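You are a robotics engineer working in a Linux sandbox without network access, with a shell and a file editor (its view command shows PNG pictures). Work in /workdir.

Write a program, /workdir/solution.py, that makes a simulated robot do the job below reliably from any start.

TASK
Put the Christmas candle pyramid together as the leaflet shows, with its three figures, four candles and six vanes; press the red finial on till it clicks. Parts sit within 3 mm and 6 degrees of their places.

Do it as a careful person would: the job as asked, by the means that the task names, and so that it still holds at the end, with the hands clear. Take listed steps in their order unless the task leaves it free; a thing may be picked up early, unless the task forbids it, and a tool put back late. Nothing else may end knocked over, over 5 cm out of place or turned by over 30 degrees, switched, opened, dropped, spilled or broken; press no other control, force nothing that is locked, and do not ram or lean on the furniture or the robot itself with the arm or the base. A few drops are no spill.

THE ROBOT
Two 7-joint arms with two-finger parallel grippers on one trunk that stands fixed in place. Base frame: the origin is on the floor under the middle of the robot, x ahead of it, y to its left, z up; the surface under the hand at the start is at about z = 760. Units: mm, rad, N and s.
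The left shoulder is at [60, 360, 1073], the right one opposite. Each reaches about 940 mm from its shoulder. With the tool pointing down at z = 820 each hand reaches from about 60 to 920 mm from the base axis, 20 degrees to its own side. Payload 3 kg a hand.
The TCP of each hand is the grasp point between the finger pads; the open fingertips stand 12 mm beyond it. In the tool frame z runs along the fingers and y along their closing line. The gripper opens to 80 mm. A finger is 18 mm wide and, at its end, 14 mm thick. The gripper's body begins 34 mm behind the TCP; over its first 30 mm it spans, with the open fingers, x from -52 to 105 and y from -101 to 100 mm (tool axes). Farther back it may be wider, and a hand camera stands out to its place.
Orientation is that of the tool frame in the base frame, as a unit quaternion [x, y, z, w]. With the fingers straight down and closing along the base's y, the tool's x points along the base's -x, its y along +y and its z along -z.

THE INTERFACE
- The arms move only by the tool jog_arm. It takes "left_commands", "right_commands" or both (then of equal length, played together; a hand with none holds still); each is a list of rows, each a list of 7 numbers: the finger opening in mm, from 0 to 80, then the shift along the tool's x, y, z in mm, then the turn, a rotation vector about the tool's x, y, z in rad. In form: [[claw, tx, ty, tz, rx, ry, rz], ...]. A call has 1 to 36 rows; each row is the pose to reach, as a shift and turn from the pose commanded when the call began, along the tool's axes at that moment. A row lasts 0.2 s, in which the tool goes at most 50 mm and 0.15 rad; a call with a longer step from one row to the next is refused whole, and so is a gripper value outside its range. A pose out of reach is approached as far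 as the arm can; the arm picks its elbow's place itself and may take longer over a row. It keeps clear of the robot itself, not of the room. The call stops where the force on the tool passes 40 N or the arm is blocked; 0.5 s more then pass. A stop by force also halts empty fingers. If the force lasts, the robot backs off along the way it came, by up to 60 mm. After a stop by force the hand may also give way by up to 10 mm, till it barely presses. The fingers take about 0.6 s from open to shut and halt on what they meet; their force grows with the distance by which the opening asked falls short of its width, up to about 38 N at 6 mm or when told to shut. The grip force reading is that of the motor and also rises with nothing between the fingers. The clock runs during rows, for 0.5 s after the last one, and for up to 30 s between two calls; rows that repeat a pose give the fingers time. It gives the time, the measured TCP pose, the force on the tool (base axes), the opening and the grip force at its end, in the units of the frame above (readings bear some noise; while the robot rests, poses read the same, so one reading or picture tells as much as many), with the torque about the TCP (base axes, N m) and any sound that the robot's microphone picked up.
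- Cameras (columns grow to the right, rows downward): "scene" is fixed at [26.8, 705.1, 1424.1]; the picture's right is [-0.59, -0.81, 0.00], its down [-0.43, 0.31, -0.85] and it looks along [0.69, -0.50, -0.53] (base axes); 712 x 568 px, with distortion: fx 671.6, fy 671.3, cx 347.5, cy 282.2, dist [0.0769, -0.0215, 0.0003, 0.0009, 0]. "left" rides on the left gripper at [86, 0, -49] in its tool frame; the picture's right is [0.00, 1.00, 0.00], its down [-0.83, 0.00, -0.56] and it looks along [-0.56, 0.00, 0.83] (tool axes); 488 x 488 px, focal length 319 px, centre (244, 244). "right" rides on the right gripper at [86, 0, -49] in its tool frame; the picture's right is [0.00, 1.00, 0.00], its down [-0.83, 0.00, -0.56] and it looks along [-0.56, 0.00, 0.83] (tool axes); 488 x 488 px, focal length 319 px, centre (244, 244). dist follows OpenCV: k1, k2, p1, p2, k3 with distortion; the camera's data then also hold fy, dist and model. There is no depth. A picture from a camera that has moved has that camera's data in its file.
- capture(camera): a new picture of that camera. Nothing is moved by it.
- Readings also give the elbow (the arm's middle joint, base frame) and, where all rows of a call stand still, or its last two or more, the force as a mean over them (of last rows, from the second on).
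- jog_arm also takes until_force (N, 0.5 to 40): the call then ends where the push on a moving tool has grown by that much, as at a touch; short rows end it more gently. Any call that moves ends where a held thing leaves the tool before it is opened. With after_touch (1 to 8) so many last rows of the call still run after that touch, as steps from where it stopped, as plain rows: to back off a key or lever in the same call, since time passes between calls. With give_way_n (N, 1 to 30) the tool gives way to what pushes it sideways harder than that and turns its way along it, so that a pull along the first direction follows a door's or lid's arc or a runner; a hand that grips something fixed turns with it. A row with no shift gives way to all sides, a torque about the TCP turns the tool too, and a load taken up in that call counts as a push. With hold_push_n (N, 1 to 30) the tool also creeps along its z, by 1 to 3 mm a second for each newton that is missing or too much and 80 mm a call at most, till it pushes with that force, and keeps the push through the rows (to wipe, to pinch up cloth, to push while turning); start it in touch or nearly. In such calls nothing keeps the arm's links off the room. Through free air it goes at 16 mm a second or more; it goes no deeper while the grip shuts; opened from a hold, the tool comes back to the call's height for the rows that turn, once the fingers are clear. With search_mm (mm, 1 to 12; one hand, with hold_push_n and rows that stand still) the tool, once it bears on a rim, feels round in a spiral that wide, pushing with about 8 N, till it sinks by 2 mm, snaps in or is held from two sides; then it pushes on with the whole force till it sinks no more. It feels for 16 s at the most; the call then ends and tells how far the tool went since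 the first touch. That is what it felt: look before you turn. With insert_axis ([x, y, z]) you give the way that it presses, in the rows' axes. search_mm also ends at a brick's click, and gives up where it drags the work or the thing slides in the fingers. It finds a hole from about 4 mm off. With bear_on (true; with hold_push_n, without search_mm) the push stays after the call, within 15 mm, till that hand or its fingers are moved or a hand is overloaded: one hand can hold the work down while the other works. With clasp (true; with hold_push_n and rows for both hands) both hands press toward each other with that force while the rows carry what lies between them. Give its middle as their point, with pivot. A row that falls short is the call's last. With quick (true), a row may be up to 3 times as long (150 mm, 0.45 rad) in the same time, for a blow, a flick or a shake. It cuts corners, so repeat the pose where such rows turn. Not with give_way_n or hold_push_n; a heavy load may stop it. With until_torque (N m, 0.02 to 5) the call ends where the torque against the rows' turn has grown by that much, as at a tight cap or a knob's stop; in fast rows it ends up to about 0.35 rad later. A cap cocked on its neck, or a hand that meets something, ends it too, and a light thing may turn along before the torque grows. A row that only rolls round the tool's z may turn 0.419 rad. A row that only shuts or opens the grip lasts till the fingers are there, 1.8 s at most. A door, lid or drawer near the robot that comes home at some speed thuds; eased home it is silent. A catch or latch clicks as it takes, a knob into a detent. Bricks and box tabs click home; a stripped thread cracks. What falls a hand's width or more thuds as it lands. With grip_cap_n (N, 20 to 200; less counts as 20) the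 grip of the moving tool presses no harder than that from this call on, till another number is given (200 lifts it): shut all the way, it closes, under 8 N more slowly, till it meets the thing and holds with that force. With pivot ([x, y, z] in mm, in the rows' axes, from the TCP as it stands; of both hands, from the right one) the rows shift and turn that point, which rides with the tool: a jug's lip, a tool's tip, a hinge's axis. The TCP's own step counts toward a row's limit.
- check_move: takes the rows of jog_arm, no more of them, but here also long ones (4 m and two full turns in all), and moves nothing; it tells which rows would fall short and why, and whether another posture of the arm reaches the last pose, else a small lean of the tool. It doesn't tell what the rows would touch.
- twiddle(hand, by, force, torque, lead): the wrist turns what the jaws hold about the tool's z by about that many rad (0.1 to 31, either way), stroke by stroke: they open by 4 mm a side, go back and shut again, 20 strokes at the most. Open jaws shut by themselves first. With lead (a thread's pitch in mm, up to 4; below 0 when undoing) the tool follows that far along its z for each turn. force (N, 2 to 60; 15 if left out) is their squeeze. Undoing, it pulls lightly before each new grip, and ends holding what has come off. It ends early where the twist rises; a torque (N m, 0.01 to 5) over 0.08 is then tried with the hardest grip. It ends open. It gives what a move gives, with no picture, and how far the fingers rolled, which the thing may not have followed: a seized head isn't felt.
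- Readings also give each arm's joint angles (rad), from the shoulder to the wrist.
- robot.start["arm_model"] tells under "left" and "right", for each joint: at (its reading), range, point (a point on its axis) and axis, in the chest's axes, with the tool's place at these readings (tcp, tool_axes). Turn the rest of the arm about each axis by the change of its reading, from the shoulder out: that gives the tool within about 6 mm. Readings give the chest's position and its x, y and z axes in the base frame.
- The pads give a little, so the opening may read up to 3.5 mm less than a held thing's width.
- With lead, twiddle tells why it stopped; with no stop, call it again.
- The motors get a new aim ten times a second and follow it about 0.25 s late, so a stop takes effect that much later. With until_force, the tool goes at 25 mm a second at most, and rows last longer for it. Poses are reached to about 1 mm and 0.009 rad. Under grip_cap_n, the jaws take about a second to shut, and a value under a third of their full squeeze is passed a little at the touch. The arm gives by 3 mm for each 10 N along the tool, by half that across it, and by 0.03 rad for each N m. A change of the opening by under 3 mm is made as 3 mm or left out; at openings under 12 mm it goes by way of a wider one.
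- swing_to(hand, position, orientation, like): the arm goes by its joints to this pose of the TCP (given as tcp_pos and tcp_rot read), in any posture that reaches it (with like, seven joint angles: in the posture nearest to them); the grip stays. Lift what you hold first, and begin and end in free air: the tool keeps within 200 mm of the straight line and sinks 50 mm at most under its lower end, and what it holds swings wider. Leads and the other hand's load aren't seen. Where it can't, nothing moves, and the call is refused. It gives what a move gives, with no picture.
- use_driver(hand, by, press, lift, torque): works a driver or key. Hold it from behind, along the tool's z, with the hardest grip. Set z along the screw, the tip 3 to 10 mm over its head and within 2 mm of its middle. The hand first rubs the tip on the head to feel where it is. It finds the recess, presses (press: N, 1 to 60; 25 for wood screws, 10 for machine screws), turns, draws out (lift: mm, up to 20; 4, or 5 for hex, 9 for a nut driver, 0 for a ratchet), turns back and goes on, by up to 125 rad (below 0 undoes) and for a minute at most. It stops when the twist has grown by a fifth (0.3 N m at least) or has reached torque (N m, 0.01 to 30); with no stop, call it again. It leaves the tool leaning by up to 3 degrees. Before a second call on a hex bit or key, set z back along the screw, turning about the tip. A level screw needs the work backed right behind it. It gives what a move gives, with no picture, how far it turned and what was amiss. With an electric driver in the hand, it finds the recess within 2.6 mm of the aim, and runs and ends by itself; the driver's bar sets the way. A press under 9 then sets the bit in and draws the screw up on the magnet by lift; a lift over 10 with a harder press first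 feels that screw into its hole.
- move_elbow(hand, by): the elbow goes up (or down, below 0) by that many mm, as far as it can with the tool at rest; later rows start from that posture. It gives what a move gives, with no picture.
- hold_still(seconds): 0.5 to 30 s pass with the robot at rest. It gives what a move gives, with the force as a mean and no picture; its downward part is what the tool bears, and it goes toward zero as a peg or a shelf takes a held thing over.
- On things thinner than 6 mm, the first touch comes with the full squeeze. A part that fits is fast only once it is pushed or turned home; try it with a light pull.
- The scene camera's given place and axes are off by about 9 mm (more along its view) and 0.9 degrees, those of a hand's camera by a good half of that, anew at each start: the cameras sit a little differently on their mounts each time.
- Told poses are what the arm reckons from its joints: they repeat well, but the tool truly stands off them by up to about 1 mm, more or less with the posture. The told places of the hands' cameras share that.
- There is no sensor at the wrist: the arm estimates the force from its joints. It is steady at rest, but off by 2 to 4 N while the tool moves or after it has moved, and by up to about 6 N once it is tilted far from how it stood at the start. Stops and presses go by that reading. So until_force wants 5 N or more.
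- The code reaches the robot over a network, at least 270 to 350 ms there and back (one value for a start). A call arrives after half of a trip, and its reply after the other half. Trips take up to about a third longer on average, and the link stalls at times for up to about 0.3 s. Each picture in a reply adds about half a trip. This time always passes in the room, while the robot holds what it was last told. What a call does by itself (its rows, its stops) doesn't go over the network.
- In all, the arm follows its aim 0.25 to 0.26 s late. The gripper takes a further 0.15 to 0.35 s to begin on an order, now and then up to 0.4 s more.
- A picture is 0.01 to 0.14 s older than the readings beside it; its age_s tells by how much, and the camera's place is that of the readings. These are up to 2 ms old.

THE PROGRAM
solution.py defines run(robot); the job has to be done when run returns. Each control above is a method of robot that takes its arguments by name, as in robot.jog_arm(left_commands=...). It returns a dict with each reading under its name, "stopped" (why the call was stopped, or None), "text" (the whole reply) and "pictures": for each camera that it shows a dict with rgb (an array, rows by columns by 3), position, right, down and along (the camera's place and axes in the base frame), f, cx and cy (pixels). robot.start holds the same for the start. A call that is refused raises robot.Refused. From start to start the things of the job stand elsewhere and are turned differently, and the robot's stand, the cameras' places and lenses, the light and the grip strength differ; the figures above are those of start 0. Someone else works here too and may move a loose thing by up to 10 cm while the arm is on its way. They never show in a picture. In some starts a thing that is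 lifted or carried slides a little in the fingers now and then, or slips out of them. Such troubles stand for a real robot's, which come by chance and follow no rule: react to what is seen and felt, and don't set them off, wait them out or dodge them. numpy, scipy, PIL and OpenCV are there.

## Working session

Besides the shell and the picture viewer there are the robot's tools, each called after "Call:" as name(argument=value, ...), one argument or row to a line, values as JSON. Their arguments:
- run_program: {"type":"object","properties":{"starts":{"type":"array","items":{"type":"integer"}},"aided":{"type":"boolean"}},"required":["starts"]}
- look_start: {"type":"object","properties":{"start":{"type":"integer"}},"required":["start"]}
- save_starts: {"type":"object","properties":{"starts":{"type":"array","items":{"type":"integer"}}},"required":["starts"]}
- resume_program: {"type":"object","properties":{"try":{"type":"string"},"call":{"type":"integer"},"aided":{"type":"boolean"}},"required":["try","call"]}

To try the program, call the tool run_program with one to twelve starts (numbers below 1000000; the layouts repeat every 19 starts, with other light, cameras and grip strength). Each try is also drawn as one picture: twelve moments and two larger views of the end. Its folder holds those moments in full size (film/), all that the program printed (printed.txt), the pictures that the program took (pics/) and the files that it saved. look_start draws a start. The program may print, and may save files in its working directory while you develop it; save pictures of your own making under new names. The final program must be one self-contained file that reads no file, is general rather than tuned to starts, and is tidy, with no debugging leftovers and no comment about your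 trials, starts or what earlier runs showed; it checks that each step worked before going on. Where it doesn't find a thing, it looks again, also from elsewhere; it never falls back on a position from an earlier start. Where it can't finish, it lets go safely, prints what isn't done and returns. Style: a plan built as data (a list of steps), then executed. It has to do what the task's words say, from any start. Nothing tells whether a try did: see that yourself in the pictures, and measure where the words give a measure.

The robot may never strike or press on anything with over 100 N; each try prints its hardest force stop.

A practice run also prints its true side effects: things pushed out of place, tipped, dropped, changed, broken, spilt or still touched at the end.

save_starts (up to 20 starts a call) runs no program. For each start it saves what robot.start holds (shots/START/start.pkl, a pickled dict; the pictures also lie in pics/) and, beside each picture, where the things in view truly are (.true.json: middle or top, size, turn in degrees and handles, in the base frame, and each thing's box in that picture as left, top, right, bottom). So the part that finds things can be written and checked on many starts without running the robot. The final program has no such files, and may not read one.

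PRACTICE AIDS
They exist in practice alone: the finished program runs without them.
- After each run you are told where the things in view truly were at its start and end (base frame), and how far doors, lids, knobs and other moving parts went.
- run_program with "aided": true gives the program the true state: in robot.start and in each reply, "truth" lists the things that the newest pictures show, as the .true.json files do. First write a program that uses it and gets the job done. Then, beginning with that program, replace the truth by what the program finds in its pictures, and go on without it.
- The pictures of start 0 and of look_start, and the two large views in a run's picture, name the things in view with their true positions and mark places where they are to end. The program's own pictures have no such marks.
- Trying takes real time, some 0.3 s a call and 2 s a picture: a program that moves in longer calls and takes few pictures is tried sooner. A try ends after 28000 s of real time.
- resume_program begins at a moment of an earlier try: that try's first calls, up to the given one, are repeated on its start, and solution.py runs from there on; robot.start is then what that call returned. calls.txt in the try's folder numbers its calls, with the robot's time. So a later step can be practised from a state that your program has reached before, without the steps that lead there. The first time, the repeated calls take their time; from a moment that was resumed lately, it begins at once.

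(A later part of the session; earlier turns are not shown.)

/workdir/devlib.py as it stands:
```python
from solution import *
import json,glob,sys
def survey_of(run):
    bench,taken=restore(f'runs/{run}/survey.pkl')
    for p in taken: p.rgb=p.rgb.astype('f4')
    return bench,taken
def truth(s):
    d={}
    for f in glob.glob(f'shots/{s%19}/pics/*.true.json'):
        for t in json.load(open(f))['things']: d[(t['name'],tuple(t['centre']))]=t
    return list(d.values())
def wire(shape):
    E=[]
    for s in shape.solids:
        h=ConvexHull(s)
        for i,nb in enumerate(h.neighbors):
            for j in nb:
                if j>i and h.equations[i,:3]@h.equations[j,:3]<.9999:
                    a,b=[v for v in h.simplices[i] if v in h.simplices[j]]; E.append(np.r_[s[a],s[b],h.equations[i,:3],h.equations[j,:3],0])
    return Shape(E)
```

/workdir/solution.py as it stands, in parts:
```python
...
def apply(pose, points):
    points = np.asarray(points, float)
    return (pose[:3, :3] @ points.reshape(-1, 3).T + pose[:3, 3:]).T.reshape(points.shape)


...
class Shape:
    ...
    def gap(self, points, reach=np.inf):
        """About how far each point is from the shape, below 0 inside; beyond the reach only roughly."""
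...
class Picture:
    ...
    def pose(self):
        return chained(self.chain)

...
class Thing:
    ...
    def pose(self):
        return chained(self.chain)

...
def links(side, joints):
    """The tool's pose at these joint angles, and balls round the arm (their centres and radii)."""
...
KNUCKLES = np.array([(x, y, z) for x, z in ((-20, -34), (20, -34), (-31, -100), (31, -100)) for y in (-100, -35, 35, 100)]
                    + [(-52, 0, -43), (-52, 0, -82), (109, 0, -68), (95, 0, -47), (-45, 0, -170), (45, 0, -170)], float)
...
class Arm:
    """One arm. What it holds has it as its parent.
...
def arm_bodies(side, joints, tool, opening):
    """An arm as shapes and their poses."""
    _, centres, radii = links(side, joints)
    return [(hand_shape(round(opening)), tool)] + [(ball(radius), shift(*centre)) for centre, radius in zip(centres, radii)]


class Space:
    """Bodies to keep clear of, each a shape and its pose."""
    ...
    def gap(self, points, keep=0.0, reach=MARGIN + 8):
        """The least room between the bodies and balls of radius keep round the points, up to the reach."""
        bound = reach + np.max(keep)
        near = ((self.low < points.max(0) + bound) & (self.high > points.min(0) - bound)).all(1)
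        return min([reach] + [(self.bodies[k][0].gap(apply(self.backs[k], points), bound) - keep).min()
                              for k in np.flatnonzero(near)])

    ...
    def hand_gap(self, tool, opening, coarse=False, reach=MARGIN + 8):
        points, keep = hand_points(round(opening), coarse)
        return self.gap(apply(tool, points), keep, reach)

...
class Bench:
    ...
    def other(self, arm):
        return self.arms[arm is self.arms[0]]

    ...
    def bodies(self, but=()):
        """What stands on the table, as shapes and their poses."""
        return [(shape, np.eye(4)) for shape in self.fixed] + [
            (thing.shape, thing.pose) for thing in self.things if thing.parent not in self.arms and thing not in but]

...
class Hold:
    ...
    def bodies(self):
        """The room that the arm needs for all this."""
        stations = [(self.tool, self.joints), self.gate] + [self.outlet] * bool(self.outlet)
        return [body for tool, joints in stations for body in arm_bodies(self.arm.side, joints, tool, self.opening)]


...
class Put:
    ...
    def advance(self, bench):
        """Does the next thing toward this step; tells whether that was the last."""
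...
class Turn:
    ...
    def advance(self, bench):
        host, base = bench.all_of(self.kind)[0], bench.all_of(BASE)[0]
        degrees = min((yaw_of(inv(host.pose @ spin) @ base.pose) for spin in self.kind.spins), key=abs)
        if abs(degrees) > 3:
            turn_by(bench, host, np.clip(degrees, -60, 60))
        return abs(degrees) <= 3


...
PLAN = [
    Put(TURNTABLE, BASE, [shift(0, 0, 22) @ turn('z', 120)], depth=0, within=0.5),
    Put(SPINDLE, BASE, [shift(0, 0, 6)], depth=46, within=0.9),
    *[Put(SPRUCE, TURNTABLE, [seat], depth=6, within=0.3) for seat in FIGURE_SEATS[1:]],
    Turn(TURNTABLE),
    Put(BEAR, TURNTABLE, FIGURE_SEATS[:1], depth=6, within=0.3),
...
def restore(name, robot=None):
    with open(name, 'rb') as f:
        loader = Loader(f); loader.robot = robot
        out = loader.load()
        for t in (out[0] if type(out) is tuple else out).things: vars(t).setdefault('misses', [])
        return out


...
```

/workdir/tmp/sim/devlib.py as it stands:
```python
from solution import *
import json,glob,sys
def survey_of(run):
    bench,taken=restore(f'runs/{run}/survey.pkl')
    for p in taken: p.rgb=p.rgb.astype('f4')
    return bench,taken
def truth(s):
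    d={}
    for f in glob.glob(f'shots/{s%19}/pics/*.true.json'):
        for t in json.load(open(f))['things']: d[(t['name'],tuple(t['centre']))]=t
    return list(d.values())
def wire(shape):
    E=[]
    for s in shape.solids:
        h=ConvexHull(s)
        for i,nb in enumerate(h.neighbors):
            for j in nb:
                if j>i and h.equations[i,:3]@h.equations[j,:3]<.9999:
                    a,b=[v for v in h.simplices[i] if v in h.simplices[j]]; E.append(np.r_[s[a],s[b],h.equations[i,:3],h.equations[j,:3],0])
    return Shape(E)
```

View /workdir/runs/023_start68/step21.png

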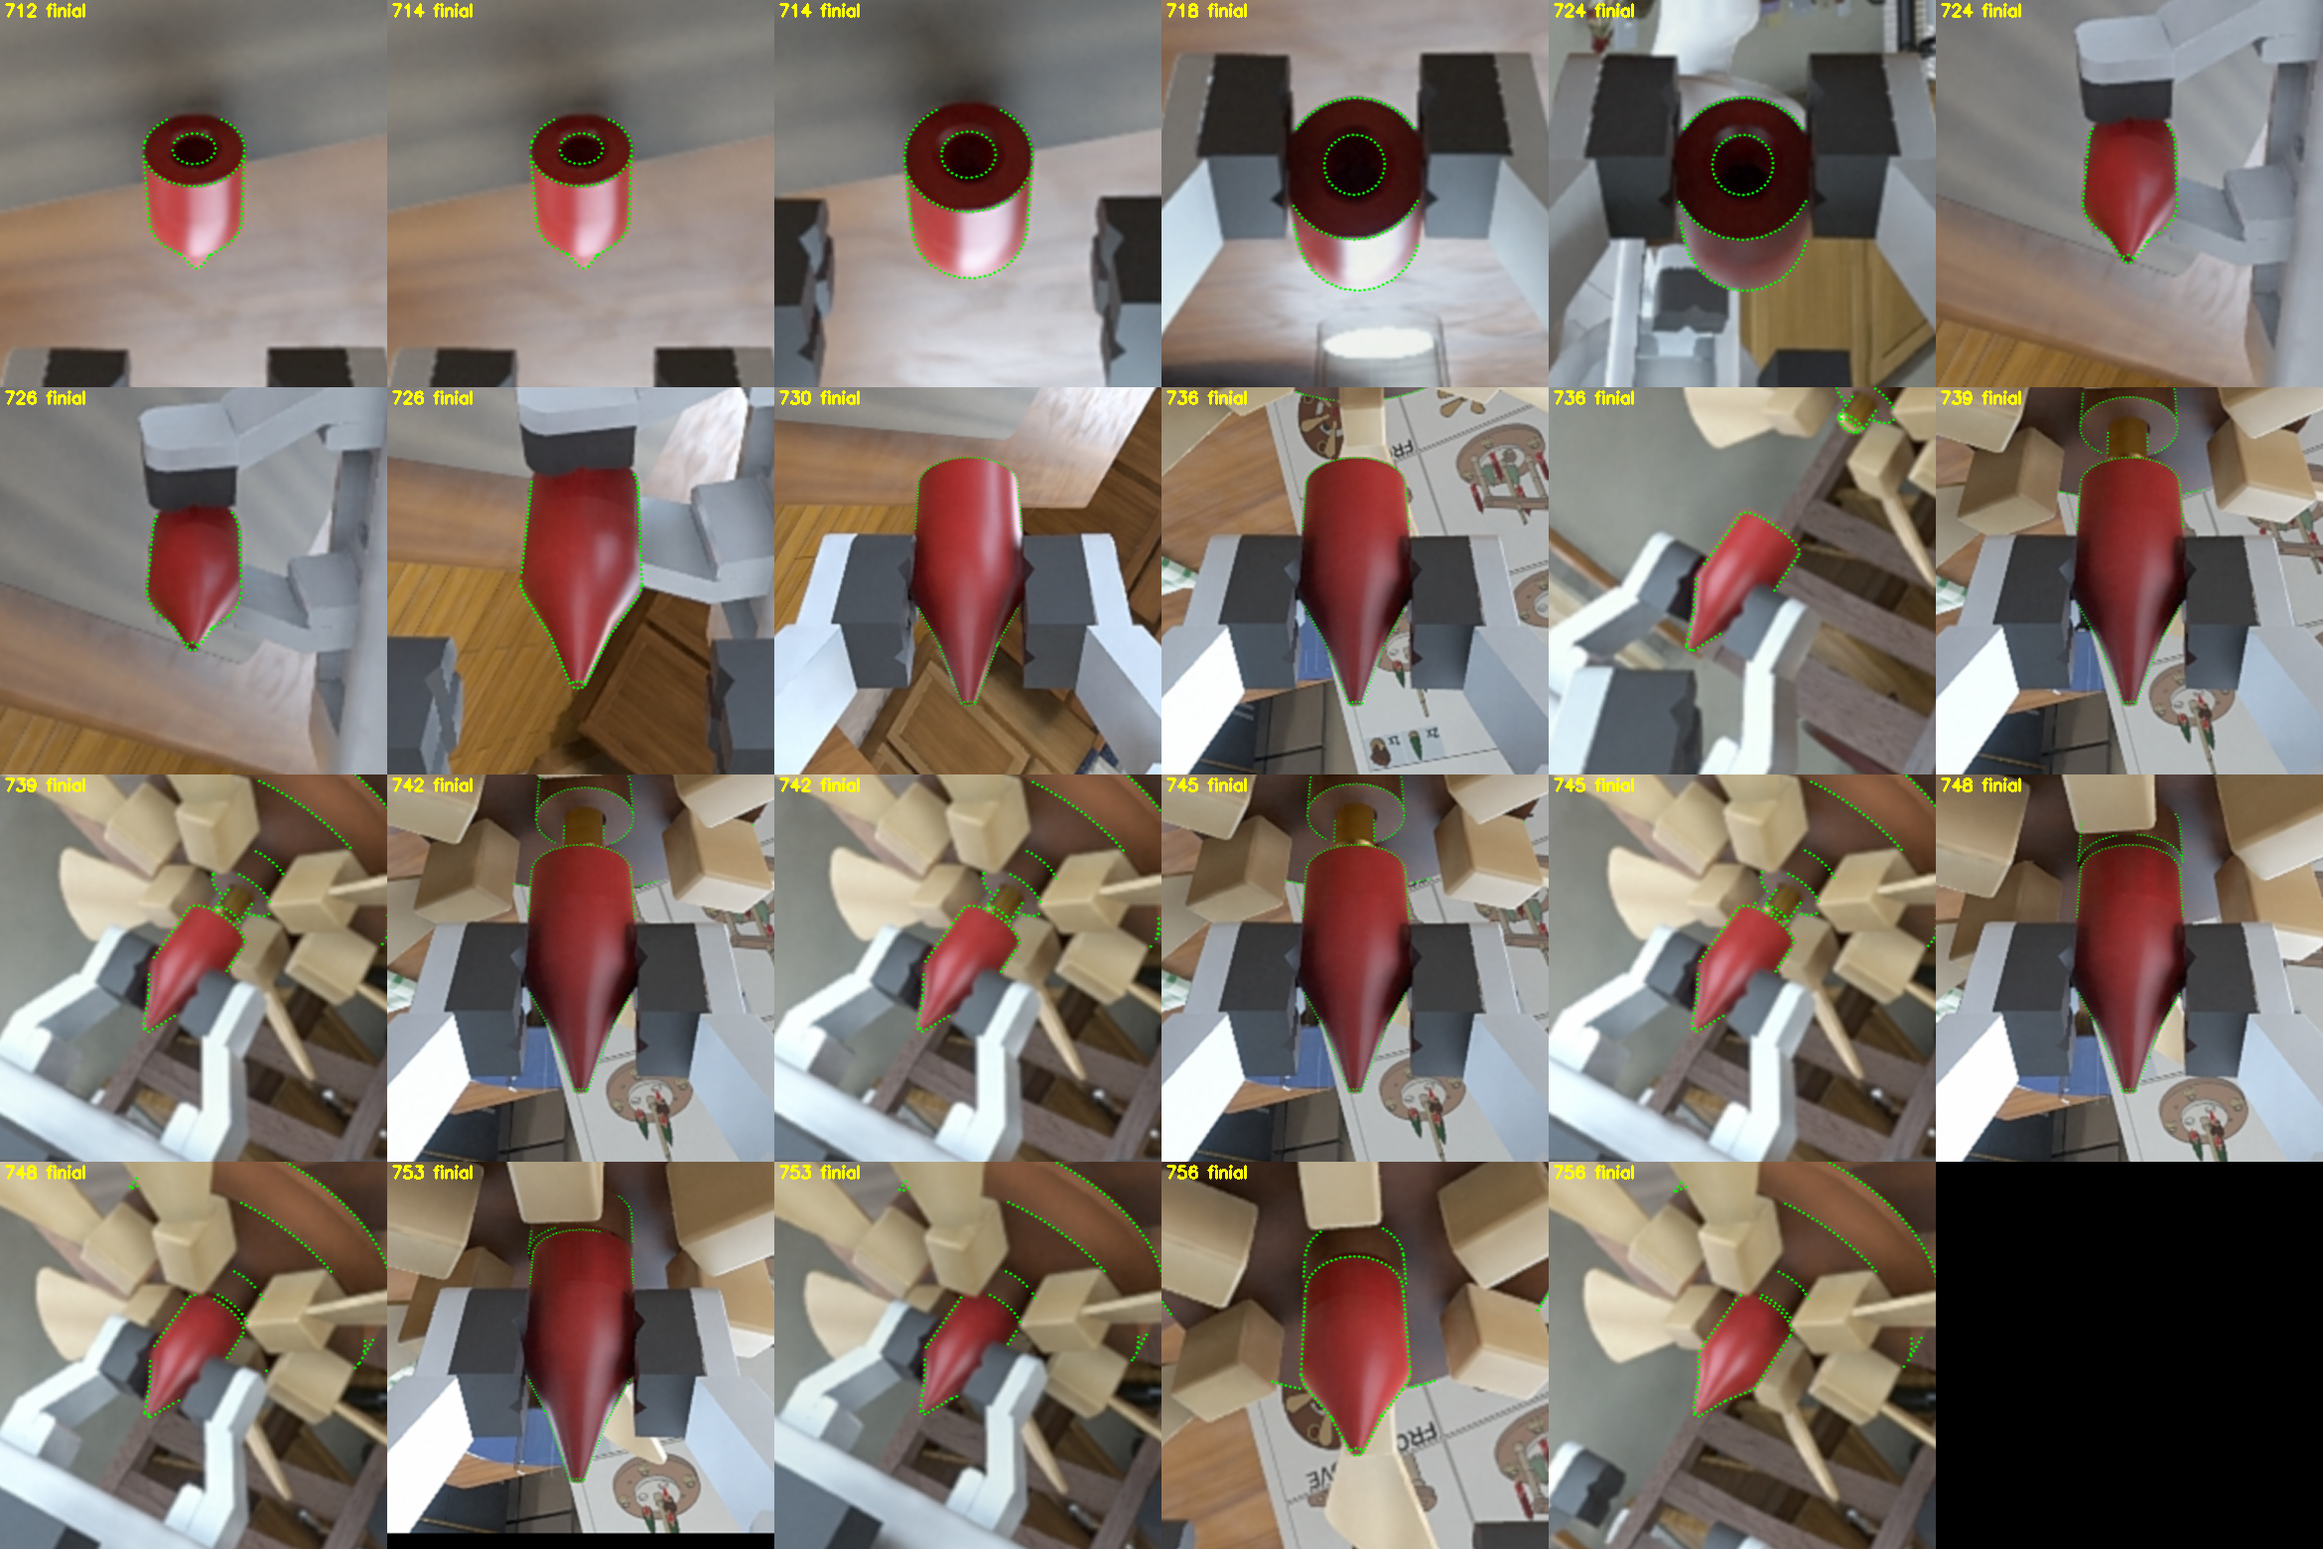

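```bash
cd /workdir; grep -h "heard" runs/023*/log.txt | cut -c1-420; grep -h -A22 "PRESS" runs/023_start68/log.txt | tail -22 | head -8 | cut -c1-300; for s in 66 63; do echo == $s; awk '/CHECKPOINT 20/{f=1} f' runs/023_start$s/log.txt | cut -c1-230 | grep -v "^left_\|^right_\|^chest\|swing_to" | tail -52; done
```

```text
 763  1342s     l jog_arm 17 {'until_force': 20} tcp [771.3  22.7 987.4] F [ 1.1  1.1 21. ] w 17.6  heard: snap
 735  1306s     r jog_arm 17 {'until_force': 20} tcp [766.7  15.1 986.6] F [ 1.  -1.2 23.8] w 17.7  heard: snap
 677  1172s     r swing_to   tcp [684.9 -53.6 907.7] F [-0.6 -0.5  0.5] w 0.0 STOP stopped (right hand): the held thing left the tool; the commanded pose is now the measured one heard: thud
 792  1402s     l jog_arm 17 {'until_force': 20} tcp [771.2 121.8 985.6] F [ 0.1  0.7 16. ] w 17.8  heard: snap
 771  1389s     r jog_arm 17 {'until_force': 20} tcp [768.7 -37.3 987.8] F [-0.7 -0.4 26.3] w 17.5  heard: snap
 749  1290s     l jog_arm 17 {'until_force': 20} tcp [770.   19.9 988.6] F [-0.9  1.3 17.3] w 17.7  heard: snap
left_tcp_pos: [767.8, 19.9, 986.7]
left_tcp_rot: [0.304, 0.948, -0.017, 0.089]
left_force: [-0.7, 1.3, -0.5]
left_moment: [-0.19, -0.08, -0.01]
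left_grip_width: 17.9
left_grasp_force: 36.0
left_joint angles: [0.199, 0.784, 0.372, 1.215, -0.295, 1.012, -0.04]
left_elbow: [326.0, 275.9, 1243.2]
== 66
 727  1315s CHECKPOINT 20 call 727 real 1831
 728  1320s     r jog_arm 1  tcp [ 710.1   -4.2 1054.4] F [ 0.9 -1.5  1.2] w 18.4 
 731  1326s   track vane  0.77 n2 [768.04 -60.92 955.2 ] yaw -94.8 tilt 3.6
 732  1328s     r jog_arm 6  tcp [ 761.3 -144.6  962.3] F [-1.7 -3.6  4.8] w 18.4 
 733  1328s   track vane  0.77 n2 [767.94 -60.89 955.1 ] yaw -94.6 tilt 3.4
 734  1331s     r jog_arm 5 {'until_force': 10} tcp [ 763.5 -122.4  963.7] F [-1.2 -2.6  3.2] w 18.4 
 735  1332s     r jog_arm 1  tcp [ 763.5 -122.5  963.6] F [-1.1 -2.7  3.2] w 1.6 
 736  1333s     r jog_arm 2 {'until_force': 12} tcp [ 771.4 -122.9  963.5] F [-1.4 -0.9  4. ] w 1.6 
 737  1336s     r jog_arm 9  tcp [ 771.2 -191.2  959.7] F [-0.8  0.8  3.8] w 17.5 
 738  1336s   track hub  0.82 n2 [770.58 -29.9  937.81] yaw -90.5 tilt 0.0 on host [-29.54  -2.14 -18.3   -3.47  -0.37  62.04]
 738  1336s CHECKPOINT 21 call 738 real 1850
 738  1336s choose finial cost 8.7 [ 699.26 -405.26  779.51] yaw -24.2 tilt 90.4 r[w19 o29 at [-5  0 22] lean 40 az 248]  -> r[w19 o35 at [-5  0 22] lean 50 az 235]
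 740  1343s   track finial  0.77 n2 [ 699.82 -406.38  779.88] yaw -25.6 tilt 89.8
 741  1346s     r jog_arm 4  tcp [ 685.1 -440.9  801. ] F [-1.   0.   4.5] w 28.5 
 742  1346s   track finial  0.76 n2 [ 699.94 -406.28  780.06] yaw -24.0 tilt 90.7
 743  1348s     r jog_arm 5 {'until_force': 10} tcp [ 690.2 -428.1  785.6] F [-2.3 -1.3  5.5] w 28.3 
 744  1350s     r jog_arm 1  tcp [ 691.1 -427.2  786.1] F [-3.2 -1.2  6.4] w 17.5 
 745  1352s     r jog_arm 5  tcp [ 689.6 -425.9  821.5] F [-0.9  0.   2.7] w 17.5 
 746  1352s   track finial  0.81 n2 in hand [-0.13 -0.06  2.04 -0.35 -0.25  0.55]
 746  1352s choose finial cost 1.4 [ 699.46 -405.05  815.52] yaw 149.6 tilt 90.2 inhand  -> r[w18 o34 at [-7  0 24] lean 50 az 247]
 752  1362s   track finial  0.79 n2 in hand [-0.72 -0.09  2.52  0.01 -0.6   0.55] on host [  0.89   0.64 247.15   0.93  -0.09 161.49]
 753  1367s     r jog_arm 10 {'until_force': 10} tcp [ 766.7  -36.2 1000.8] F [-1.1 -0.8  6.8] w 17.5 
 755  1367s   track finial  0.78 n2 in hand [-0.78 -0.02  2.62  0.19 -0.8   0.36] on host [  0.41  -0.61 211.74   0.46  -0.07 162.54]
 756  1370s     r jog_arm 4 {'until_force': 10} tcp [ 767.8  -35.5 1000.5] F [-1.2 -0.9  4.6] w 17.5 
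 758  1370s   track finial  0.73 n2 in hand [-0.79 -0.01  2.62  0.27 -0.42  0.29] on host [  0.26   0.77 211.61  -0.8   -0.4  162.47]
 759  1373s     r jog_arm 4 {'until_force': 10} tcp [ 767.3  -35.2 1000.3] F [-1.  -0.8  3.4] w 17.5 
 761  1373s   track finial  0.77 n2 in hand [-0.86 -0.    2.64  0.45 -0.47  0.31] on host [ -0.44   0.34 211.56   0.21  -0.11 162.29]
 762  1376s     r jog_arm 4 {'until_force': 10} tcp [ 767.6  -35.2 1000.3] F [-1.7 -0.6  4.2] w 17.5 
 764  1376s   track finial  0.76 n2 in hand [-0.79  0.02  2.58  0.61 -0.46  0.46] on host [ -0.28   0.45 211.43   0.19  -0.16 162.54]
 765  1379s     r jog_arm 4 {'until_force': 10} tcp [ 767.3  -35.3 1000.2] F [-1.7 -1.   4.2] w 17.5 
 767  1379s   track finial  0.76 n2 in hand [-0.84 -0.    2.61  0.41 -0.42  0.25] on host [ -0.29   0.28 211.41   0.16  -0.09 162.81]
 768  1383s     r jog_arm 10 {'until_force': 7} tcp [768.1 -36.3 989.1] F [-1.2 -0.8 10.4] w 17.5 
 770  1383s   track finial  0.77 n2 in hand [-0.88 -0.01  2.64  0.84 -0.34  0.12] on host [ -0.25   0.45 200.17  -0.08  -1.22 162.33]
 771  1389s     r jog_arm 17 {'until_force': 20} tcp [768.7 -37.3 987.8] F [-0.7 -0.4 26.3] w 17.5  heard: snap
 772  1393s     r jog_arm 19 {'until_force': 14} tcp [769.5 -36.7 984.4] F [-1.7 -1.5  8.3] w 17.7 STOP stopped in row 17 (right hand): the force on the tool changed by as much as was asked; the commanded pose now lies on the row'
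 772  1393s PRINT the finial did not click
 773  1394s     r jog_arm 1  tcp [770.2 -36.3 984.6] F [-2.1 -0.6  6.1] w 17.7 
 773  1394s PRESS time: 1394.1
right joints allow a turn about the tool's z of: [3.665, -3.142]
 775  1394s   track finial  0.73 n2 in hand [-3.51  0.02  0.48  0.95 -0.79  0.17] on host [ -0.33   0.57 198.96   0.01  -1.63 161.84]
 776  1398s     r jog_arm 8  tcp [ 754.6  -77.4 1021.6] F [-0.4  0.6  2.9] w 34.7 
 778  1398s   track finial LOST 0.42 n12 [773.35 -30.04 963.96] yaw -91.6 tilt 0.5 on host [ -0.33   0.57 198.96   1.12  -0.19   1.83]
 778  1398s PRINT put a finial on the spindle: the finial is not where it was
 852  1566s seek finial a finial was not found
 852  1566s PRINT FAILED at step 21 Trouble('a finial was not found')
 852  1566s PRINT calls 852 sim 1565.7 real 2130 cpu 214 MB 369
== 63
 679  1196s   track vane  0.71 n2 [765.65  50.45 953.64] yaw 95.0 tilt 3.2
 680  1198s     l jog_arm 5 {'until_force': 10} tcp [761.4 110.  961.1] F [1.3 0.2 0.5] w 18.4 
 681  1200s     l jog_arm 1  tcp [761.4 109.8 961.2] F [0.1 1.5 2. ] w 1.5 
 682  1201s     l jog_arm 2 {'until_force': 12} tcp [768.4 110.1 961.2] F [ 0.4 -0.5  1.3] w 1.5 
 683  1204s     l jog_arm 9  tcp [769.7 178.4 957.9] F [ 0.9 -0.6  0. ] w 17.5 
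 684  1204s   track hub  0.75 n2 [769.79  19.99 936.98] yaw -91.1 tilt 0.3 on host [-30.29  -0.04 -18.67  -2.68  -1.62 118.99]
 684  1204s CHECKPOINT 21 call 684 real 1728
 684  1204s choose NONE ['[ 909.38 -305.32  769.44] yaw -122.6 tilt 87.8']
 684  1204s choose_any ('r[w19 o35 at [ 7 10  1] lean 33 az 140]', '[ 909.38 -305.32  769.44] yaw -122.6 tilt 87.8', 'span 19 skew 0 cost 5.7')
 688  1211s   track finial  0.77 n2 [ 909.36 -305.2   769.67] yaw -123.3 tilt 88.0
 689  1214s     r jog_arm 9  tcp [ 900.6 -296.4  799.8] F [-1.7 -0.9  2.3] w 34.8 
 690  1214s   track finial LOST 0.33 n3 [ 909.36 -305.2   769.67] yaw -123.3 tilt 88.0
 690  1214s PRINT put a finial on the spindle: the finial is not where it was
 702  1249s seek finial [('0.94', [932, -382, 770], 88)]
 702  1249s choose finial cost 6.2 [ 950.02 -382.88  769.44] yaw -93.8 tilt 88.3 r[w19 o35 at [-5  0 22] lean 38 az 174]  -> r[w19 o35 at [-5  0 22] lean 50 az 232]
 703  1257s     r jog_arm 21 {'until_force': 14} tcp [ 901.5 -297.1  902.6] F [-0.6  1.5  1.8] w 34.8 
 705  1259s   track finial  0.78 n3 [ 956.15 -385.02  771.04] yaw -92.3 tilt 90.0
 706  1262s     r jog_arm 6  tcp [ 919.9 -382.4  793.3] F [-0.4 -1.1  3.3] w 34.8 
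 707  1262s   track finial  0.73 n2 [ 956.78 -385.08  771.08] yaw -92.2 tilt 89.4
 708  1264s     r jog_arm 4  tcp [ 893.  -377.2  819.6] F [ 0.1 -0.3  1.6] w 34.8 
 708  1264s PRINT put a finial on the spindle: the finial lies otherwise than planned for
 708  1264s choose finial cost 5.8 [ 956.78 -385.08  771.08] yaw -92.2 tilt 89.4 r[w19 o35 at [-5  0 22] lean 39 az 175]  -> r[w19 o35 at [-5  0 22] lean 50 az 232]
 710  1265s   track finial  0.79 n2 [ 956.54 -385.2   771.29] yaw -92.1 tilt 89.8
 711  1267s     r jog_arm 4  tcp [ 920.  -382.4  794. ] F [-0.4 -0.4  2.3] w 34.8 
 712  1267s   track finial  0.78 n2 [ 956.5  -385.45  771.38] yaw -92.3 tilt 90.2
 713  1270s     r jog_arm 5 {'until_force': 10} tcp [ 934.  -383.5  776.5] F [-1.3 -2.   3.2] w 34.8 
 714  1271s     r jog_arm 1  tcp [ 933.9 -383.5  776.4] F [-1.  -1.4  2.6] w 17.7 
 715  1273s     r jog_arm 4  tcp [ 934.6 -383.4  805.3] F [-0.3 -1.   0.1] w 17.7 
 716  1273s   track finial  0.75 n2 in hand [-0.75 -0.    0.86 -0.01 -0.89 -0.04]
 716  1273s choose finial cost 2.0 [ 957.46 -385.45  798.91] yaw -127.4 tilt 88.4 inhand  -> r[w19 o35 at [-7  0 22] lean 49 az 232]
 722  1286s   track finial  0.82 n2 in hand [-1.44  0.06  1.09  0.17  0.1  -0.05] on host [  2.13   0.31 262.19  -1.37   0.38 139.38]
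 723  1291s     r jog_arm 13 {'until_force': 10} tcp [766.2  15.7 998.2] F [ 0.9 -1.6  0.4] w 17.7 
 725  1291s   track finial  0.77 n2 in hand [-1.67  0.02  1.13  0.49  0.5  -0.26] on host [  0.55   0.44 210.27  -0.89  -0.17 139.71]
 726  1294s     r jog_arm 5 {'until_force': 10} tcp [766.   16.1 998.7] F [ 0.7 -2.9  1.9] w 17.7 
 728  1294s   track finial  0.78 n2 in hand [-1.66  0.    1.14  0.45  0.55 -0.25] on host [ -0.12   0.36 211.21  -0.27  -0.21 140.18]
 729  1296s     r jog_arm 4 {'until_force': 10} tcp [ 765.9   16.1 1000. ] F [-0.6 -1.6  1.1] w 17.7 
 731  1296s   track finial  0.78 n2 in hand [-1.54  0.    1.12  0.39  0.22 -0.34] on host [ -0.22   0.13 211.85   0.04  -0.59 140.9 ]
 732  1301s     r jog_arm 10 {'until_force': 7} tcp [766.3  15.6 988.2] F [ 1.7 -1.7  6.6] w 17.7 
 734  1301s   track finial  0.73 n2 in hand [-1.79 -0.01  1.04  0.34  0.69 -0.13] on host [  0.29   0.31 200.36  -0.19   0.21 139.99]
 735  1306s     r jog_arm 17 {'until_force': 20} tcp [766.7  15.1 986.6] F [ 1.  -1.2 23.8] w 17.7  heard: snap
 736  1310s     r jog_arm 19 {'until_force': 14} tcp [768.6  13.8 985.7] F [-0.6 -1.1  5.4] w 17.7 STOP stopped in row 15 (right hand): the force on the tool changed by as much as was asked; the commanded pose now lies on the row'
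 736  1310s PRINT the finial did not click
 737  1311s     r jog_arm 2  tcp [768.2  14.8 985.9] F [ 0.  -1.7  1. ] w 17.7 
 737  1311s PRESS time: 1311.4
right joints allow a turn about the tool's z of: [3.665, -3.665]
 739  1311s   track finial  0.75 n2 in hand [-2.44 -0.13  0.2   0.1   1.53  0.71] on host [  0.16   0.49 199.34   0.6    0.02 140.2 ]
 740  1316s     r jog_arm 8  tcp [ 742.1  -18.6 1022.8] F [1.6 0.3 0.6] w 34.8 
 742  1316s   track finial  0.7 n12 [770.23  20.18 963.8 ] yaw -87.4 tilt 0.5 on host [ -0.1    0.2  199.03   0.13   0.38   0.37]
 742  1316s CHECKPOINT 22 call 742 real 1862
 742  1316s CHECKPOINT 23 call 742 real 1862
 744  1325s PRINT ALL STEPS DONE
 744  1325s PRINT calls 744 sim 1324.9 real 1866 cpu 164 MB 368
```

```bash
cd /workdir; cat > pk.py <<'E'
"""python pk.py RUN NAME first last [cols] -> tmp/a.png: tiles of a step sheet"""
import sys,cv2,numpy as np
im=cv2.imread(f'runs/{sys.argv[1]}/{sys.argv[2]}.png'); T=[im[i:i+390,j:j+390] for i in range(0,im.shape[0],390) for j in range(0,im.shape[1],390)]
T=[t for t in T if t.any()]; print(len(T)); T=T[int(sys.argv[3]):int(sys.argv[4]) or None]; c=int(sys.argv[5]) if len(sys.argv)>5 else 4
T+=[T[0]*0]*(-len(T)%c); cv2.imwrite('tmp/a.png',np.vstack([np.hstack(T[i:i+c]) for i in range(0,len(T),c)]))
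E
python pk.py 023_start66 last -12 0
```

```text
22
```

View /workdir/tmp/a.png

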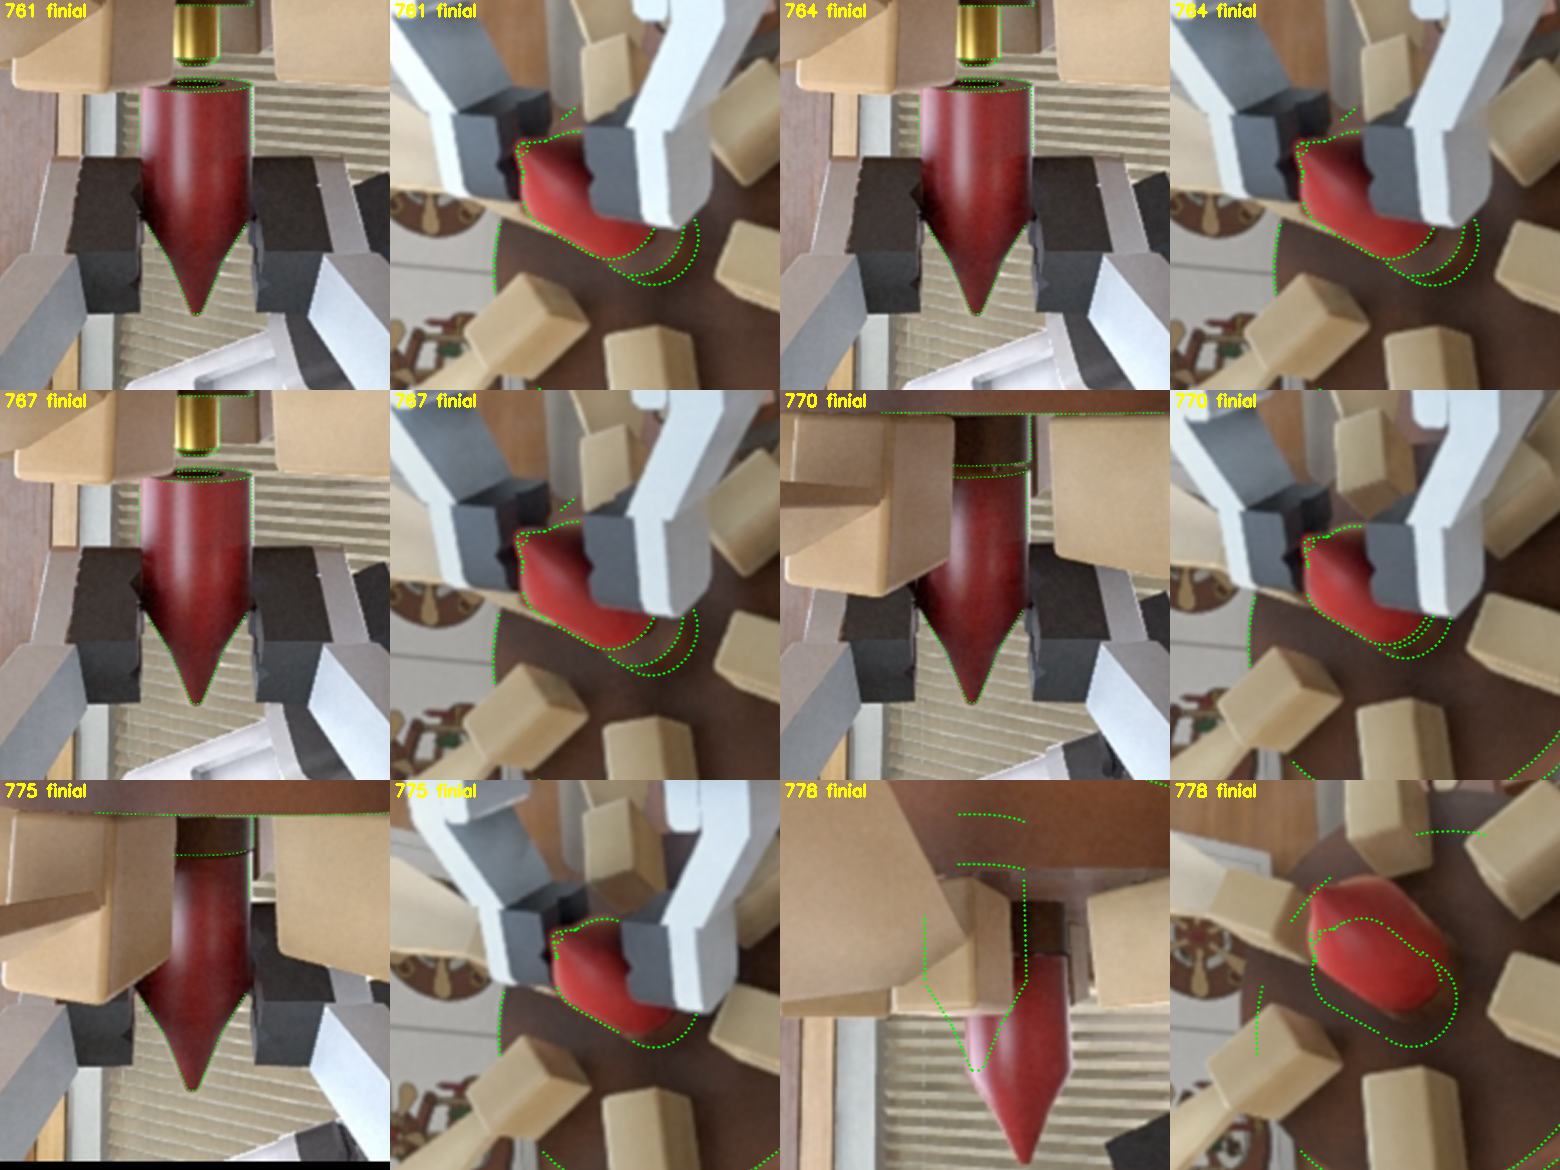

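```bash
cd /workdir; grep -h "STOP" runs/023_start68/log.txt | cut -c90-500 | head -3;  for s in 58 59 60 67; do echo == $s; grep -n -m1 -B7 -A3 REFUSED runs/023_start$s/log.txt | cut -c1-260; grep -m2 -i "swing" runs/023_start$s/calls.txt | cut -c1-300;  done; tail -3 runs/023_start58/calls.txt | cut -c1-500
```

```text
4] w 17.9 STOP stopped in row 15 (left hand): the force on the tool changed by as much as was asked; the commanded pose now lies on the row's line, as far along as the tool got
== 58
548- 596  1034s     r jog_arm 5 {'until_force': 10} tcp [ 767.2 -215.   800.9] F [-4.7 -1.1  5.1] w 28.1 
549- 597  1035s     r jog_arm 1  tcp [ 767.7 -214.9  800.9] F [-3.  -1.2  5.2] w 11.4 
550- 598  1038s     r jog_arm 11  tcp [ 717.1 -225.4  866.6] F [-0.9 -0.1 -1.2] w 11.4 
551- 599  1038s   track vane  0.86 n2 in hand [0.47 0.1  1.7  0.03 0.24 0.19]
552- 599  1038s choose vane cost 5.4 [ 719.44 -224.79  852.7 ] yaw 2.4 tilt 2.3 inhand => l[w2 o18 at [61  0 12] lean 70 az 60] -> l[w2 o18 at [62  0 12] lean 88 az 85]
553- 600  1041s     r swing_to   tcp [ 717.6 -225.   936.8] F [-2.2 -0.6 -1.6] w 11.4 
554- 601  1046s     r swing_to   tcp [ 610.2   -7.7 1098.9] F [-1.6 -1.2  0.5] w 11.4 
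555: 602  1046s   REFUSED swing_to was refused: it found no way there; nothing moved
556- 602  1046s PRINT put a vane on the hub: swing_to was refused: it found no way there; nothing moved
557- 602  1046s choose vane cost 5.4 [ 619.59    2.14 1094.59] yaw 149.9 tilt 87.3 inhand => l[w2 o18 at [61  0 12] lean 70 az 60] -> l[w2 o18 at [62  0 12] lean 88 az 85]
558- 603  1046s   REFUSED swing_to was refused: it found no way there; nothing moved
2 2.0 s swing_to
5 6.2 s swing_to
== 59
108- 125   250s     l jog_arm 1  tcp [660.5 538.3 805.5] F [-0.1  0.2  1.8] w 22.8 
109- 126   252s     l jog_arm 4  tcp [660.8 538.5 842.5] F [-1.2  2.1  0.1] w 22.8 
110- 127   252s   track spruce  0.8 n2 in hand [ 0.24  0.05 -0.03 -0.24  0.23  0.21]
111- 127   252s choose spruce cost 0.9 [660.09 540.26 808.4 ] yaw -53.6 tilt 0.2 inhand  -> l[w24 o40 at [ 1  0 35] lean 20 az 96]
112- 128   256s     r swing_to   tcp [ 500.3 -440.5 1079.9] F [1.8 0.8 0.1] w 79.9 
113- 129   259s     l swing_to   tcp [741.9 380.2 940.3] F [-0.9  2.5  1.6] w 22.8 
114- 130   262s     l swing_to   tcp [788.6 174.  925.7] F [-0.4  1.4  1.5] w 22.8 
115: 131   262s   REFUSED swing_to was refused: it found no way there; nothing moved
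116- 131   262s PRINT put a spruce on the turntable: swing_to was refused: it found no way there; nothing moved
117- 131   262s choose spruce cost 0.9 [788.74 171.7  891.02] yaw 94.6 tilt 0.2 inhand  -> l[w24 o40 at [ 1  0 35] lean 20 az 96]
118- 132   264s     l swing_to   tcp [788.1 174.  926.2] F [-0.1  1.2  1.4] w 22.8 
2 2.2 s swing_to
5 5.6 s swing_to
== 60
658- 709  1326s     r jog_arm 5  tcp [ 705.5 -436.   801.6] F [-1.4  2.2  0.6] w 34.4 
659- 710  1326s   track finial  0.79 n2 [ 742.16 -436.71  780.9 ] yaw -94.4 tilt 91.0
660- 711  1328s     r jog_arm 5 {'until_force': 10} tcp [ 720.3 -435.1  784.9] F [-2.6  0.4  1.1] w 34.4 
661- 712  1330s     r jog_arm 1  tcp [ 719.9 -434.9  785.5] F [-2.6  0.4  0.4] w 17.8 
662- 713  1332s     r jog_arm 5  tcp [ 720.7 -436.3  834.5] F [-1.2  3.3  0. ] w 17.8 
663- 714  1332s   track finial  0.82 n2 in hand [-0.46 -0.03  1.24 -0.66 -1.26  0.08]
664- 714  1332s choose finial cost 2.3 [ 743.16 -437.32  827.84] yaw 91.8 tilt 89.2 inhand  -> r[w19 o35 at [-7  0 23] lean 49 az 251]
665: 715  1332s   REFUSED swing_to was refused: it found no way there; nothing moved
666- 715  1332s PRINT put a finial on the spindle: swing_to was refused: it found no way there; nothing moved
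667- 715  1332s choose finial cost 2.3 [ 743.16 -437.32  827.84] yaw 91.8 tilt 89.2 inhand  -> r[w19 o35 at [-7  0 23] lean 49 az 251]
668- 716  1332s   REFUSED swing_to was refused: it found no way there; nothing moved
2 2.9 s swing_to
5 6.4 s swing_to
== 67
529- 591  1077s     l jog_arm 7  tcp [ 602.4 -131.3  940.6] F [-0.8 -1.1 -0.2] w 18.6 
530- 592  1077s   track vane  0.7 n3 in hand [-1.57 -0.97 -1.16 -0.23  1.3   0.19]
531- 593  1080s     l jog_arm 5 {'until_force': 10} tcp [ 610.1 -144.5  922.3] F [-1.3 -1.7  0.9] w 18.6 
532- 594  1082s     l jog_arm 1  tcp [ 610.3 -144.5  922.6] F [-1.2 -1.3  0.6] w 1.6 
533- 595  1084s     r jog_arm 8  tcp [ 657.7 -212.8  912.1] F [-0.2 -1.5 -2.5] w 47.5 
534- 596  1084s   track vane  0.72 n12 in hand [-3.79 -0.15  6.24  0.14  0.68  1.2 ]
535- 596  1084s choose vane cost 2.9 [ 643.27 -178.05  873.77] yaw 118.6 tilt 90.1 inhand  -> l[w3 o19 at [68  3 13] lean 89 az 206]
536: 597  1084s   REFUSED swing_to was refused: it found no way there; nothing moved
537- 597  1084s PRINT put a vane on the hub: swing_to was refused: it found no way there; nothing moved
538- 597  1084s choose vane cost 2.9 [ 643.27 -178.05  873.77] yaw 118.6 tilt 90.1 inhand  -> l[w3 o19 at [68  3 13] lean 89 az 206]
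539- 598  1084s   REFUSED swing_to was refused: it found no way there; nothing moved
2 2.1 s swing_to
5 5.6 s swing_to
599 1038.5 s capture
600 1040.8 s swing_to
601 1046.4 s swing_to
```

```bash
cd /workdir; cat > tmp/sw.py <<'E'
import sys; sys.path.insert(0,'.')
from devlib import *
import solution as S
class Stop(Exception): pass
for s,k in ((58,18),(59,19),(60,21),(67,16)):
    bench,_=restore(f'runs/023_start{s}/last.pkl')
    def swing(arm,joints,pose):
        o=bench.other(arm)
        print(s,arm.side,'from',arm.joints,arm.pose[:3,3],'\n   to',joints,pose[:3,3],'\n   other',o.joints,o.pose[:3,3])
        sp=Space(arm_bodies(o.side,o.joints,o.pose,o.width)); room=Space(bench.bodies())
        for f in np.linspace(0,1,9):
            q=arm.joints+f*(joints-arm.joints); T,c,r=links(arm.side,q)
            line=arm.pose[:3,3]+f*(pose[:3,3]-arm.pose[:3,3])
            print('   %.2f'%f,T[:3,3],'off line %.0f'%np.linalg.norm(T[:3,3]-line),'other arm %.0f hand %.0f'%(sp.gap(c,r,200),sp.hand_gap(T,arm.width,True,200)),'room arm %.0f hand %.0f'%(room.gap(c,r,200),room.hand_gap(T,arm.width,True,200)),'elbow',c[0].round(),'wrist',c[8].round(), 'min z of hand %.0f'%apply(T,KNUCKLES)[:,2].min())
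        raise Stop
    Arm.swing=swing
    try: PLAN[k].advance(bench)
    except Stop: pass
E
python tmp/sw.py
```

```text
58 right from [-0.06  0.1   0.64  2.11  0.56  0.38 -0.61] [ 609.85   -8.35 1098.99] 
   to [ 0.14  1.04  0.78  1.4   2.53  0.2  -0.16] [640. 180. 880.] 
   other [-0.18 -0.31  0.01  2.38  0.    1.07 -0.18] [ 500.6   439.85 1080.6 ]
   0.00 [ 610.19   -7.55 1099.01] off line 1 other arm 200 hand 200 room arm 173 hand 110 elbow [ 179. -346. 1379.] wrist [ 457. -113. 1226.] min z of hand 1079
   0.12 [ 624.21   23.15 1086.98] off line 20 other arm 200 hand 200 room arm 144 hand 86 elbow [ 213. -343. 1363.] wrist [ 477.  -91. 1212.] min z of hand 1055
   0.25 [ 636.9    50.55 1070.34] off line 35 other arm 200 hand 200 room arm 127 hand 61 elbow [ 245. -338. 1343.] wrist [ 495.  -71. 1196.] min z of hand 1015
   0.38 [ 647.38   75.22 1048.52] off line 43 other arm 200 hand 200 room arm 109 hand 50 elbow [ 275. -331. 1320.] wrist [ 512.  -51. 1176.] min z of hand 979
   0.50 [ 654.64   97.89 1021.5 ] off line 45 other arm 200 hand 200 room arm 77 hand 43 elbow [ 301. -323. 1293.] wrist [ 527.  -32. 1154.] min z of hand 945
   0.62 [657.81 119.27 989.89] off line 41 other arm 200 hand 200 room arm 61 hand 58 elbow [ 324. -314. 1263.] wrist [ 541.  -14. 1129.] min z of hand 913
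   0.75 [656.34 139.92 954.81] off line 32 other arm 200 hand 193 room arm 37 hand 44 elbow [ 342. -304. 1231.] wrist [ 553.    3. 1100.] min z of hand 891
   0.88 [650.2  160.17 917.7 ] off line 18 other arm 200 hand 184 room arm 42 hand 31 elbow [ 357. -293. 1197.] wrist [ 563.   17. 1068.] min z of hand 878
   1.00 [640. 180. 880.] off line 0 other arm 195 hand 181 room arm 20 hand 26 elbow [ 367. -282. 1161.] wrist [ 570.   30. 1032.] min z of hand 846
59 right from [0.12 0.95 0.3  1.14 0.74 0.66 1.98] [851.54 -42.18 959.28] 
   to [ 0.11  0.46  0.17  1.96  0.13  0.78 -1.41] [ 640. -180.  880.] 
   other [ 0.22  0.73  0.13  1.09 -0.13  1.36 -1.33] [ 774.75  150.93 1027.96]
   0.00 [852.41 -42.2  959.39] off line 1 other arm 129 hand 104 room arm 78 hand 31 elbow [ 368. -331. 1184.] wrist [ 710. -162. 1086.] min z of hand 945
   0.12 [830.68 -49.43 947.92] off line 12 other arm 128 hand 99 room arm 84 hand 44 elbow [ 361. -334. 1203.] wrist [ 697. -164. 1088.] min z of hand 943
   0.25 [807.58 -60.17 936.52] off line 19 other arm 130 hand 107 room arm 90 hand 41 elbow [ 352. -337. 1221.] wrist [ 683. -169. 1089.] min z of hand 917
   0.38 [783.11 -74.15 925.41] off line 23 other arm 134 hand 118 room arm 95 hand 43 elbow [ 343. -341. 1239.] wrist [ 668. -175. 1090.] min z of hand 901
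   0.50 [757.28 -91.05 914.78] off line 24 other arm 141 hand 119 room arm 109 hand 32 elbow [ 332. -344. 1257.] wrist [ 651. -183. 1091.] min z of hand 897
   0.62 [ 730.08 -110.49  904.82] off line 21 other arm 149 hand 133 room arm 116 hand 41 elbow [ 320. -347. 1273.] wrist [ 633. -192. 1091.] min z of hand 896
   0.75 [ 701.47 -132.09  895.65] off line 16 other arm 159 hand 171 room arm 112 hand 76 elbow [ 307. -351. 1289.] wrist [ 614. -202. 1091.] min z of hand 899
   0.88 [ 671.45 -155.4   887.36] off line 9 other arm 173 hand 200 room arm 107 hand 87 elbow [ 293. -354. 1304.] wrist [ 593. -214. 1090.] min z of hand 902
   1.00 [ 640. -180.  880.] off line 0 other arm 197 hand 200 room arm 102 hand 96 elbow [ 279. -357. 1318.] wrist [ 571. -226. 1089.] min z of hand 902
60 right from [ 0.07  0.65 -0.11  1.85  2.09  0.13  1.22] [ 720.29 -436.37  834.71] 
   to [ 0.21  0.52 -0.01  1.69  1.34  0.43  0.06] [ 808.45 -202.36 1006.73] 
   other [ 0.33  0.69 -0.41  1.74  1.87  1.51 -0.24] [750.08 178.39 972.26]
   0.00 [ 720.29 -436.33  834.21] off line 0 other arm 200 hand 200 room arm 129 hand 34 elbow [ 315. -385. 1278.] wrist [ 614. -370. 1021.] min z of hand 833
   0.12 [ 741.81 -410.98  855.18] off line 11 other arm 200 hand 200 room arm 140 hand 56 elbow [ 313. -380. 1282.] wrist [ 619. -355. 1035.] min z of hand 851
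   0.25 [ 760.54 -383.74  876.72] off line 19 other arm 200 hand 200 room arm 105 hand 76 elbow [ 310. -375. 1285.] wrist [ 624. -339. 1050.] min z of hand 870
   0.38 [ 776.28 -354.97  898.64] off line 24 other arm 200 hand 200 room arm 106 hand 95 elbow [ 307. -370. 1289.] wrist [ 628. -323. 1065.] min z of hand 881
   0.50 [ 788.92 -325.08  920.72] off line 25 other arm 200 hand 200 room arm 107 hand 104 elbow [ 304. -365. 1293.] wrist [ 631. -307. 1080.] min z of hand 889
   0.62 [ 798.39 -294.47  942.75] off line 23 other arm 200 hand 200 room arm 91 hand 115 elbow [ 301. -361. 1296.] wrist [ 633. -291. 1095.] min z of hand 900
   0.75 [ 804.73 -263.56  964.54] off line 19 other arm 200 hand 200 room arm 103 hand 94 elbow [ 298. -356. 1300.] wrist [ 634. -275. 1111.] min z of hand 913
   0.88 [ 808.03 -232.72  985.91] off line 11 other arm 200 hand 200 room arm 118 hand 81 elbow [ 294. -352. 1303.] wrist [ 634. -258. 1126.] min z of hand 929
   1.00 [ 808.45 -202.36 1006.73] off line 0 other arm 200 hand 200 room arm 133 hand 83 elbow [ 291. -347. 1306.] wrist [ 634. -243. 1142.] min z of hand 948
67 left from [ 0.21  0.71  0.54  1.86 -0.29 -0.01  0.29] [ 609.   -143.43  922.8 ] 
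   to [-0.08  0.59  1.17  1.92 -2.07  1.77 -2.08] [ 613.35  -26.83 1142.79] 
   other [-0.    0.65  0.04  1.62  0.73  1.43 -2.38] [ 658.14 -213.73  912.23]
   0.00 [ 610.21 -144.49  922.36] off line 2 other arm 132 hand 47 room arm 56 hand 47 elbow [ 326.  291. 1254.] wrist [ 493.   20. 1022.] min z of hand 903
   0.12 [ 566.29 -154.25  908.54] off line 65 other arm 128 hand 56 room arm 80 hand 67 elbow [ 323.  295. 1259.] wrist [ 483.    8. 1041.] min z of hand 900
   0.25 [ 536.76 -145.55  898.41] off line 113 other arm 127 hand 61 room arm 108 hand 77 elbow [ 320.  298. 1264.] wrist [ 473.   -3. 1060.] min z of hand 904
   0.38 [ 526.19 -124.56  896.53] off line 140 other arm 130 hand 54 room arm 139 hand 93 elbow [ 317.  301. 1269.] wrist [ 462.  -13. 1081.] min z of hand 899
   0.50 [534.4  -98.28 908.19] off line 147 other arm 136 hand 55 room arm 154 hand 88 elbow [ 313.  305. 1275.] wrist [ 450.  -22. 1102.] min z of hand 911
   0.62 [556.46 -72.83 937.97] off line 134 other arm 141 hand 62 room arm 160 hand 100 elbow [ 309.  308. 1281.] wrist [ 437.  -30. 1124.] min z of hand 940
   0.75 [583.76 -52.15 988.3 ] off line 104 other arm 142 hand 63 room arm 173 hand 87 elbow [ 304.  311. 1287.] wrist [ 424.  -37. 1146.] min z of hand 956
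   0.88 [ 605.96  -37.34 1058.21] off line 58 other arm 137 hand 86 room arm 197 hand 98 elbow [ 299.  314. 1293.] wrist [ 410.  -43. 1168.] min z of hand 988
   1.00 [ 613.35  -26.83 1142.79] off line 0 other arm 123 hand 108 room arm 200 hand 139 elbow [ 294.  317. 1299.] wrist [ 394.  -48. 1190.] min z of hand 1043
```

```bash
cd /workdir; ls runs/023_start60/film | tail -5; python - <<'E'
import cv2,glob,numpy as np
ims=[]
for s in (58,59,60,67):
    f=sorted(glob.glob(f'runs/023_start{s}/film/*end*'))or sorted(glob.glob(f'runs/023_start{s}/film/*'))[-2:]
    print(f)
    ims.append(np.hstack([cv2.resize(cv2.imread(x),(640,480)) for x in f[:2]]))
cv2.imwrite('tmp/a.png',np.vstack(ims))
E
```

```text
07_602s.png
08_830s.png
09_972s.png
10_1142s.png
11_1337s.png
['runs/023_start58/film/10_935s.png', 'runs/023_start58/film/11_1052s.png']
['runs/023_start59/film/10_1078s.png', 'runs/023_start59/film/11_1199s.png']
['runs/023_start60/film/10_1142s.png', 'runs/023_start60/film/11_1337s.png']
['runs/023_start67/film/10_936s.png', 'runs/023_start67/film/11_1088s.png']
```

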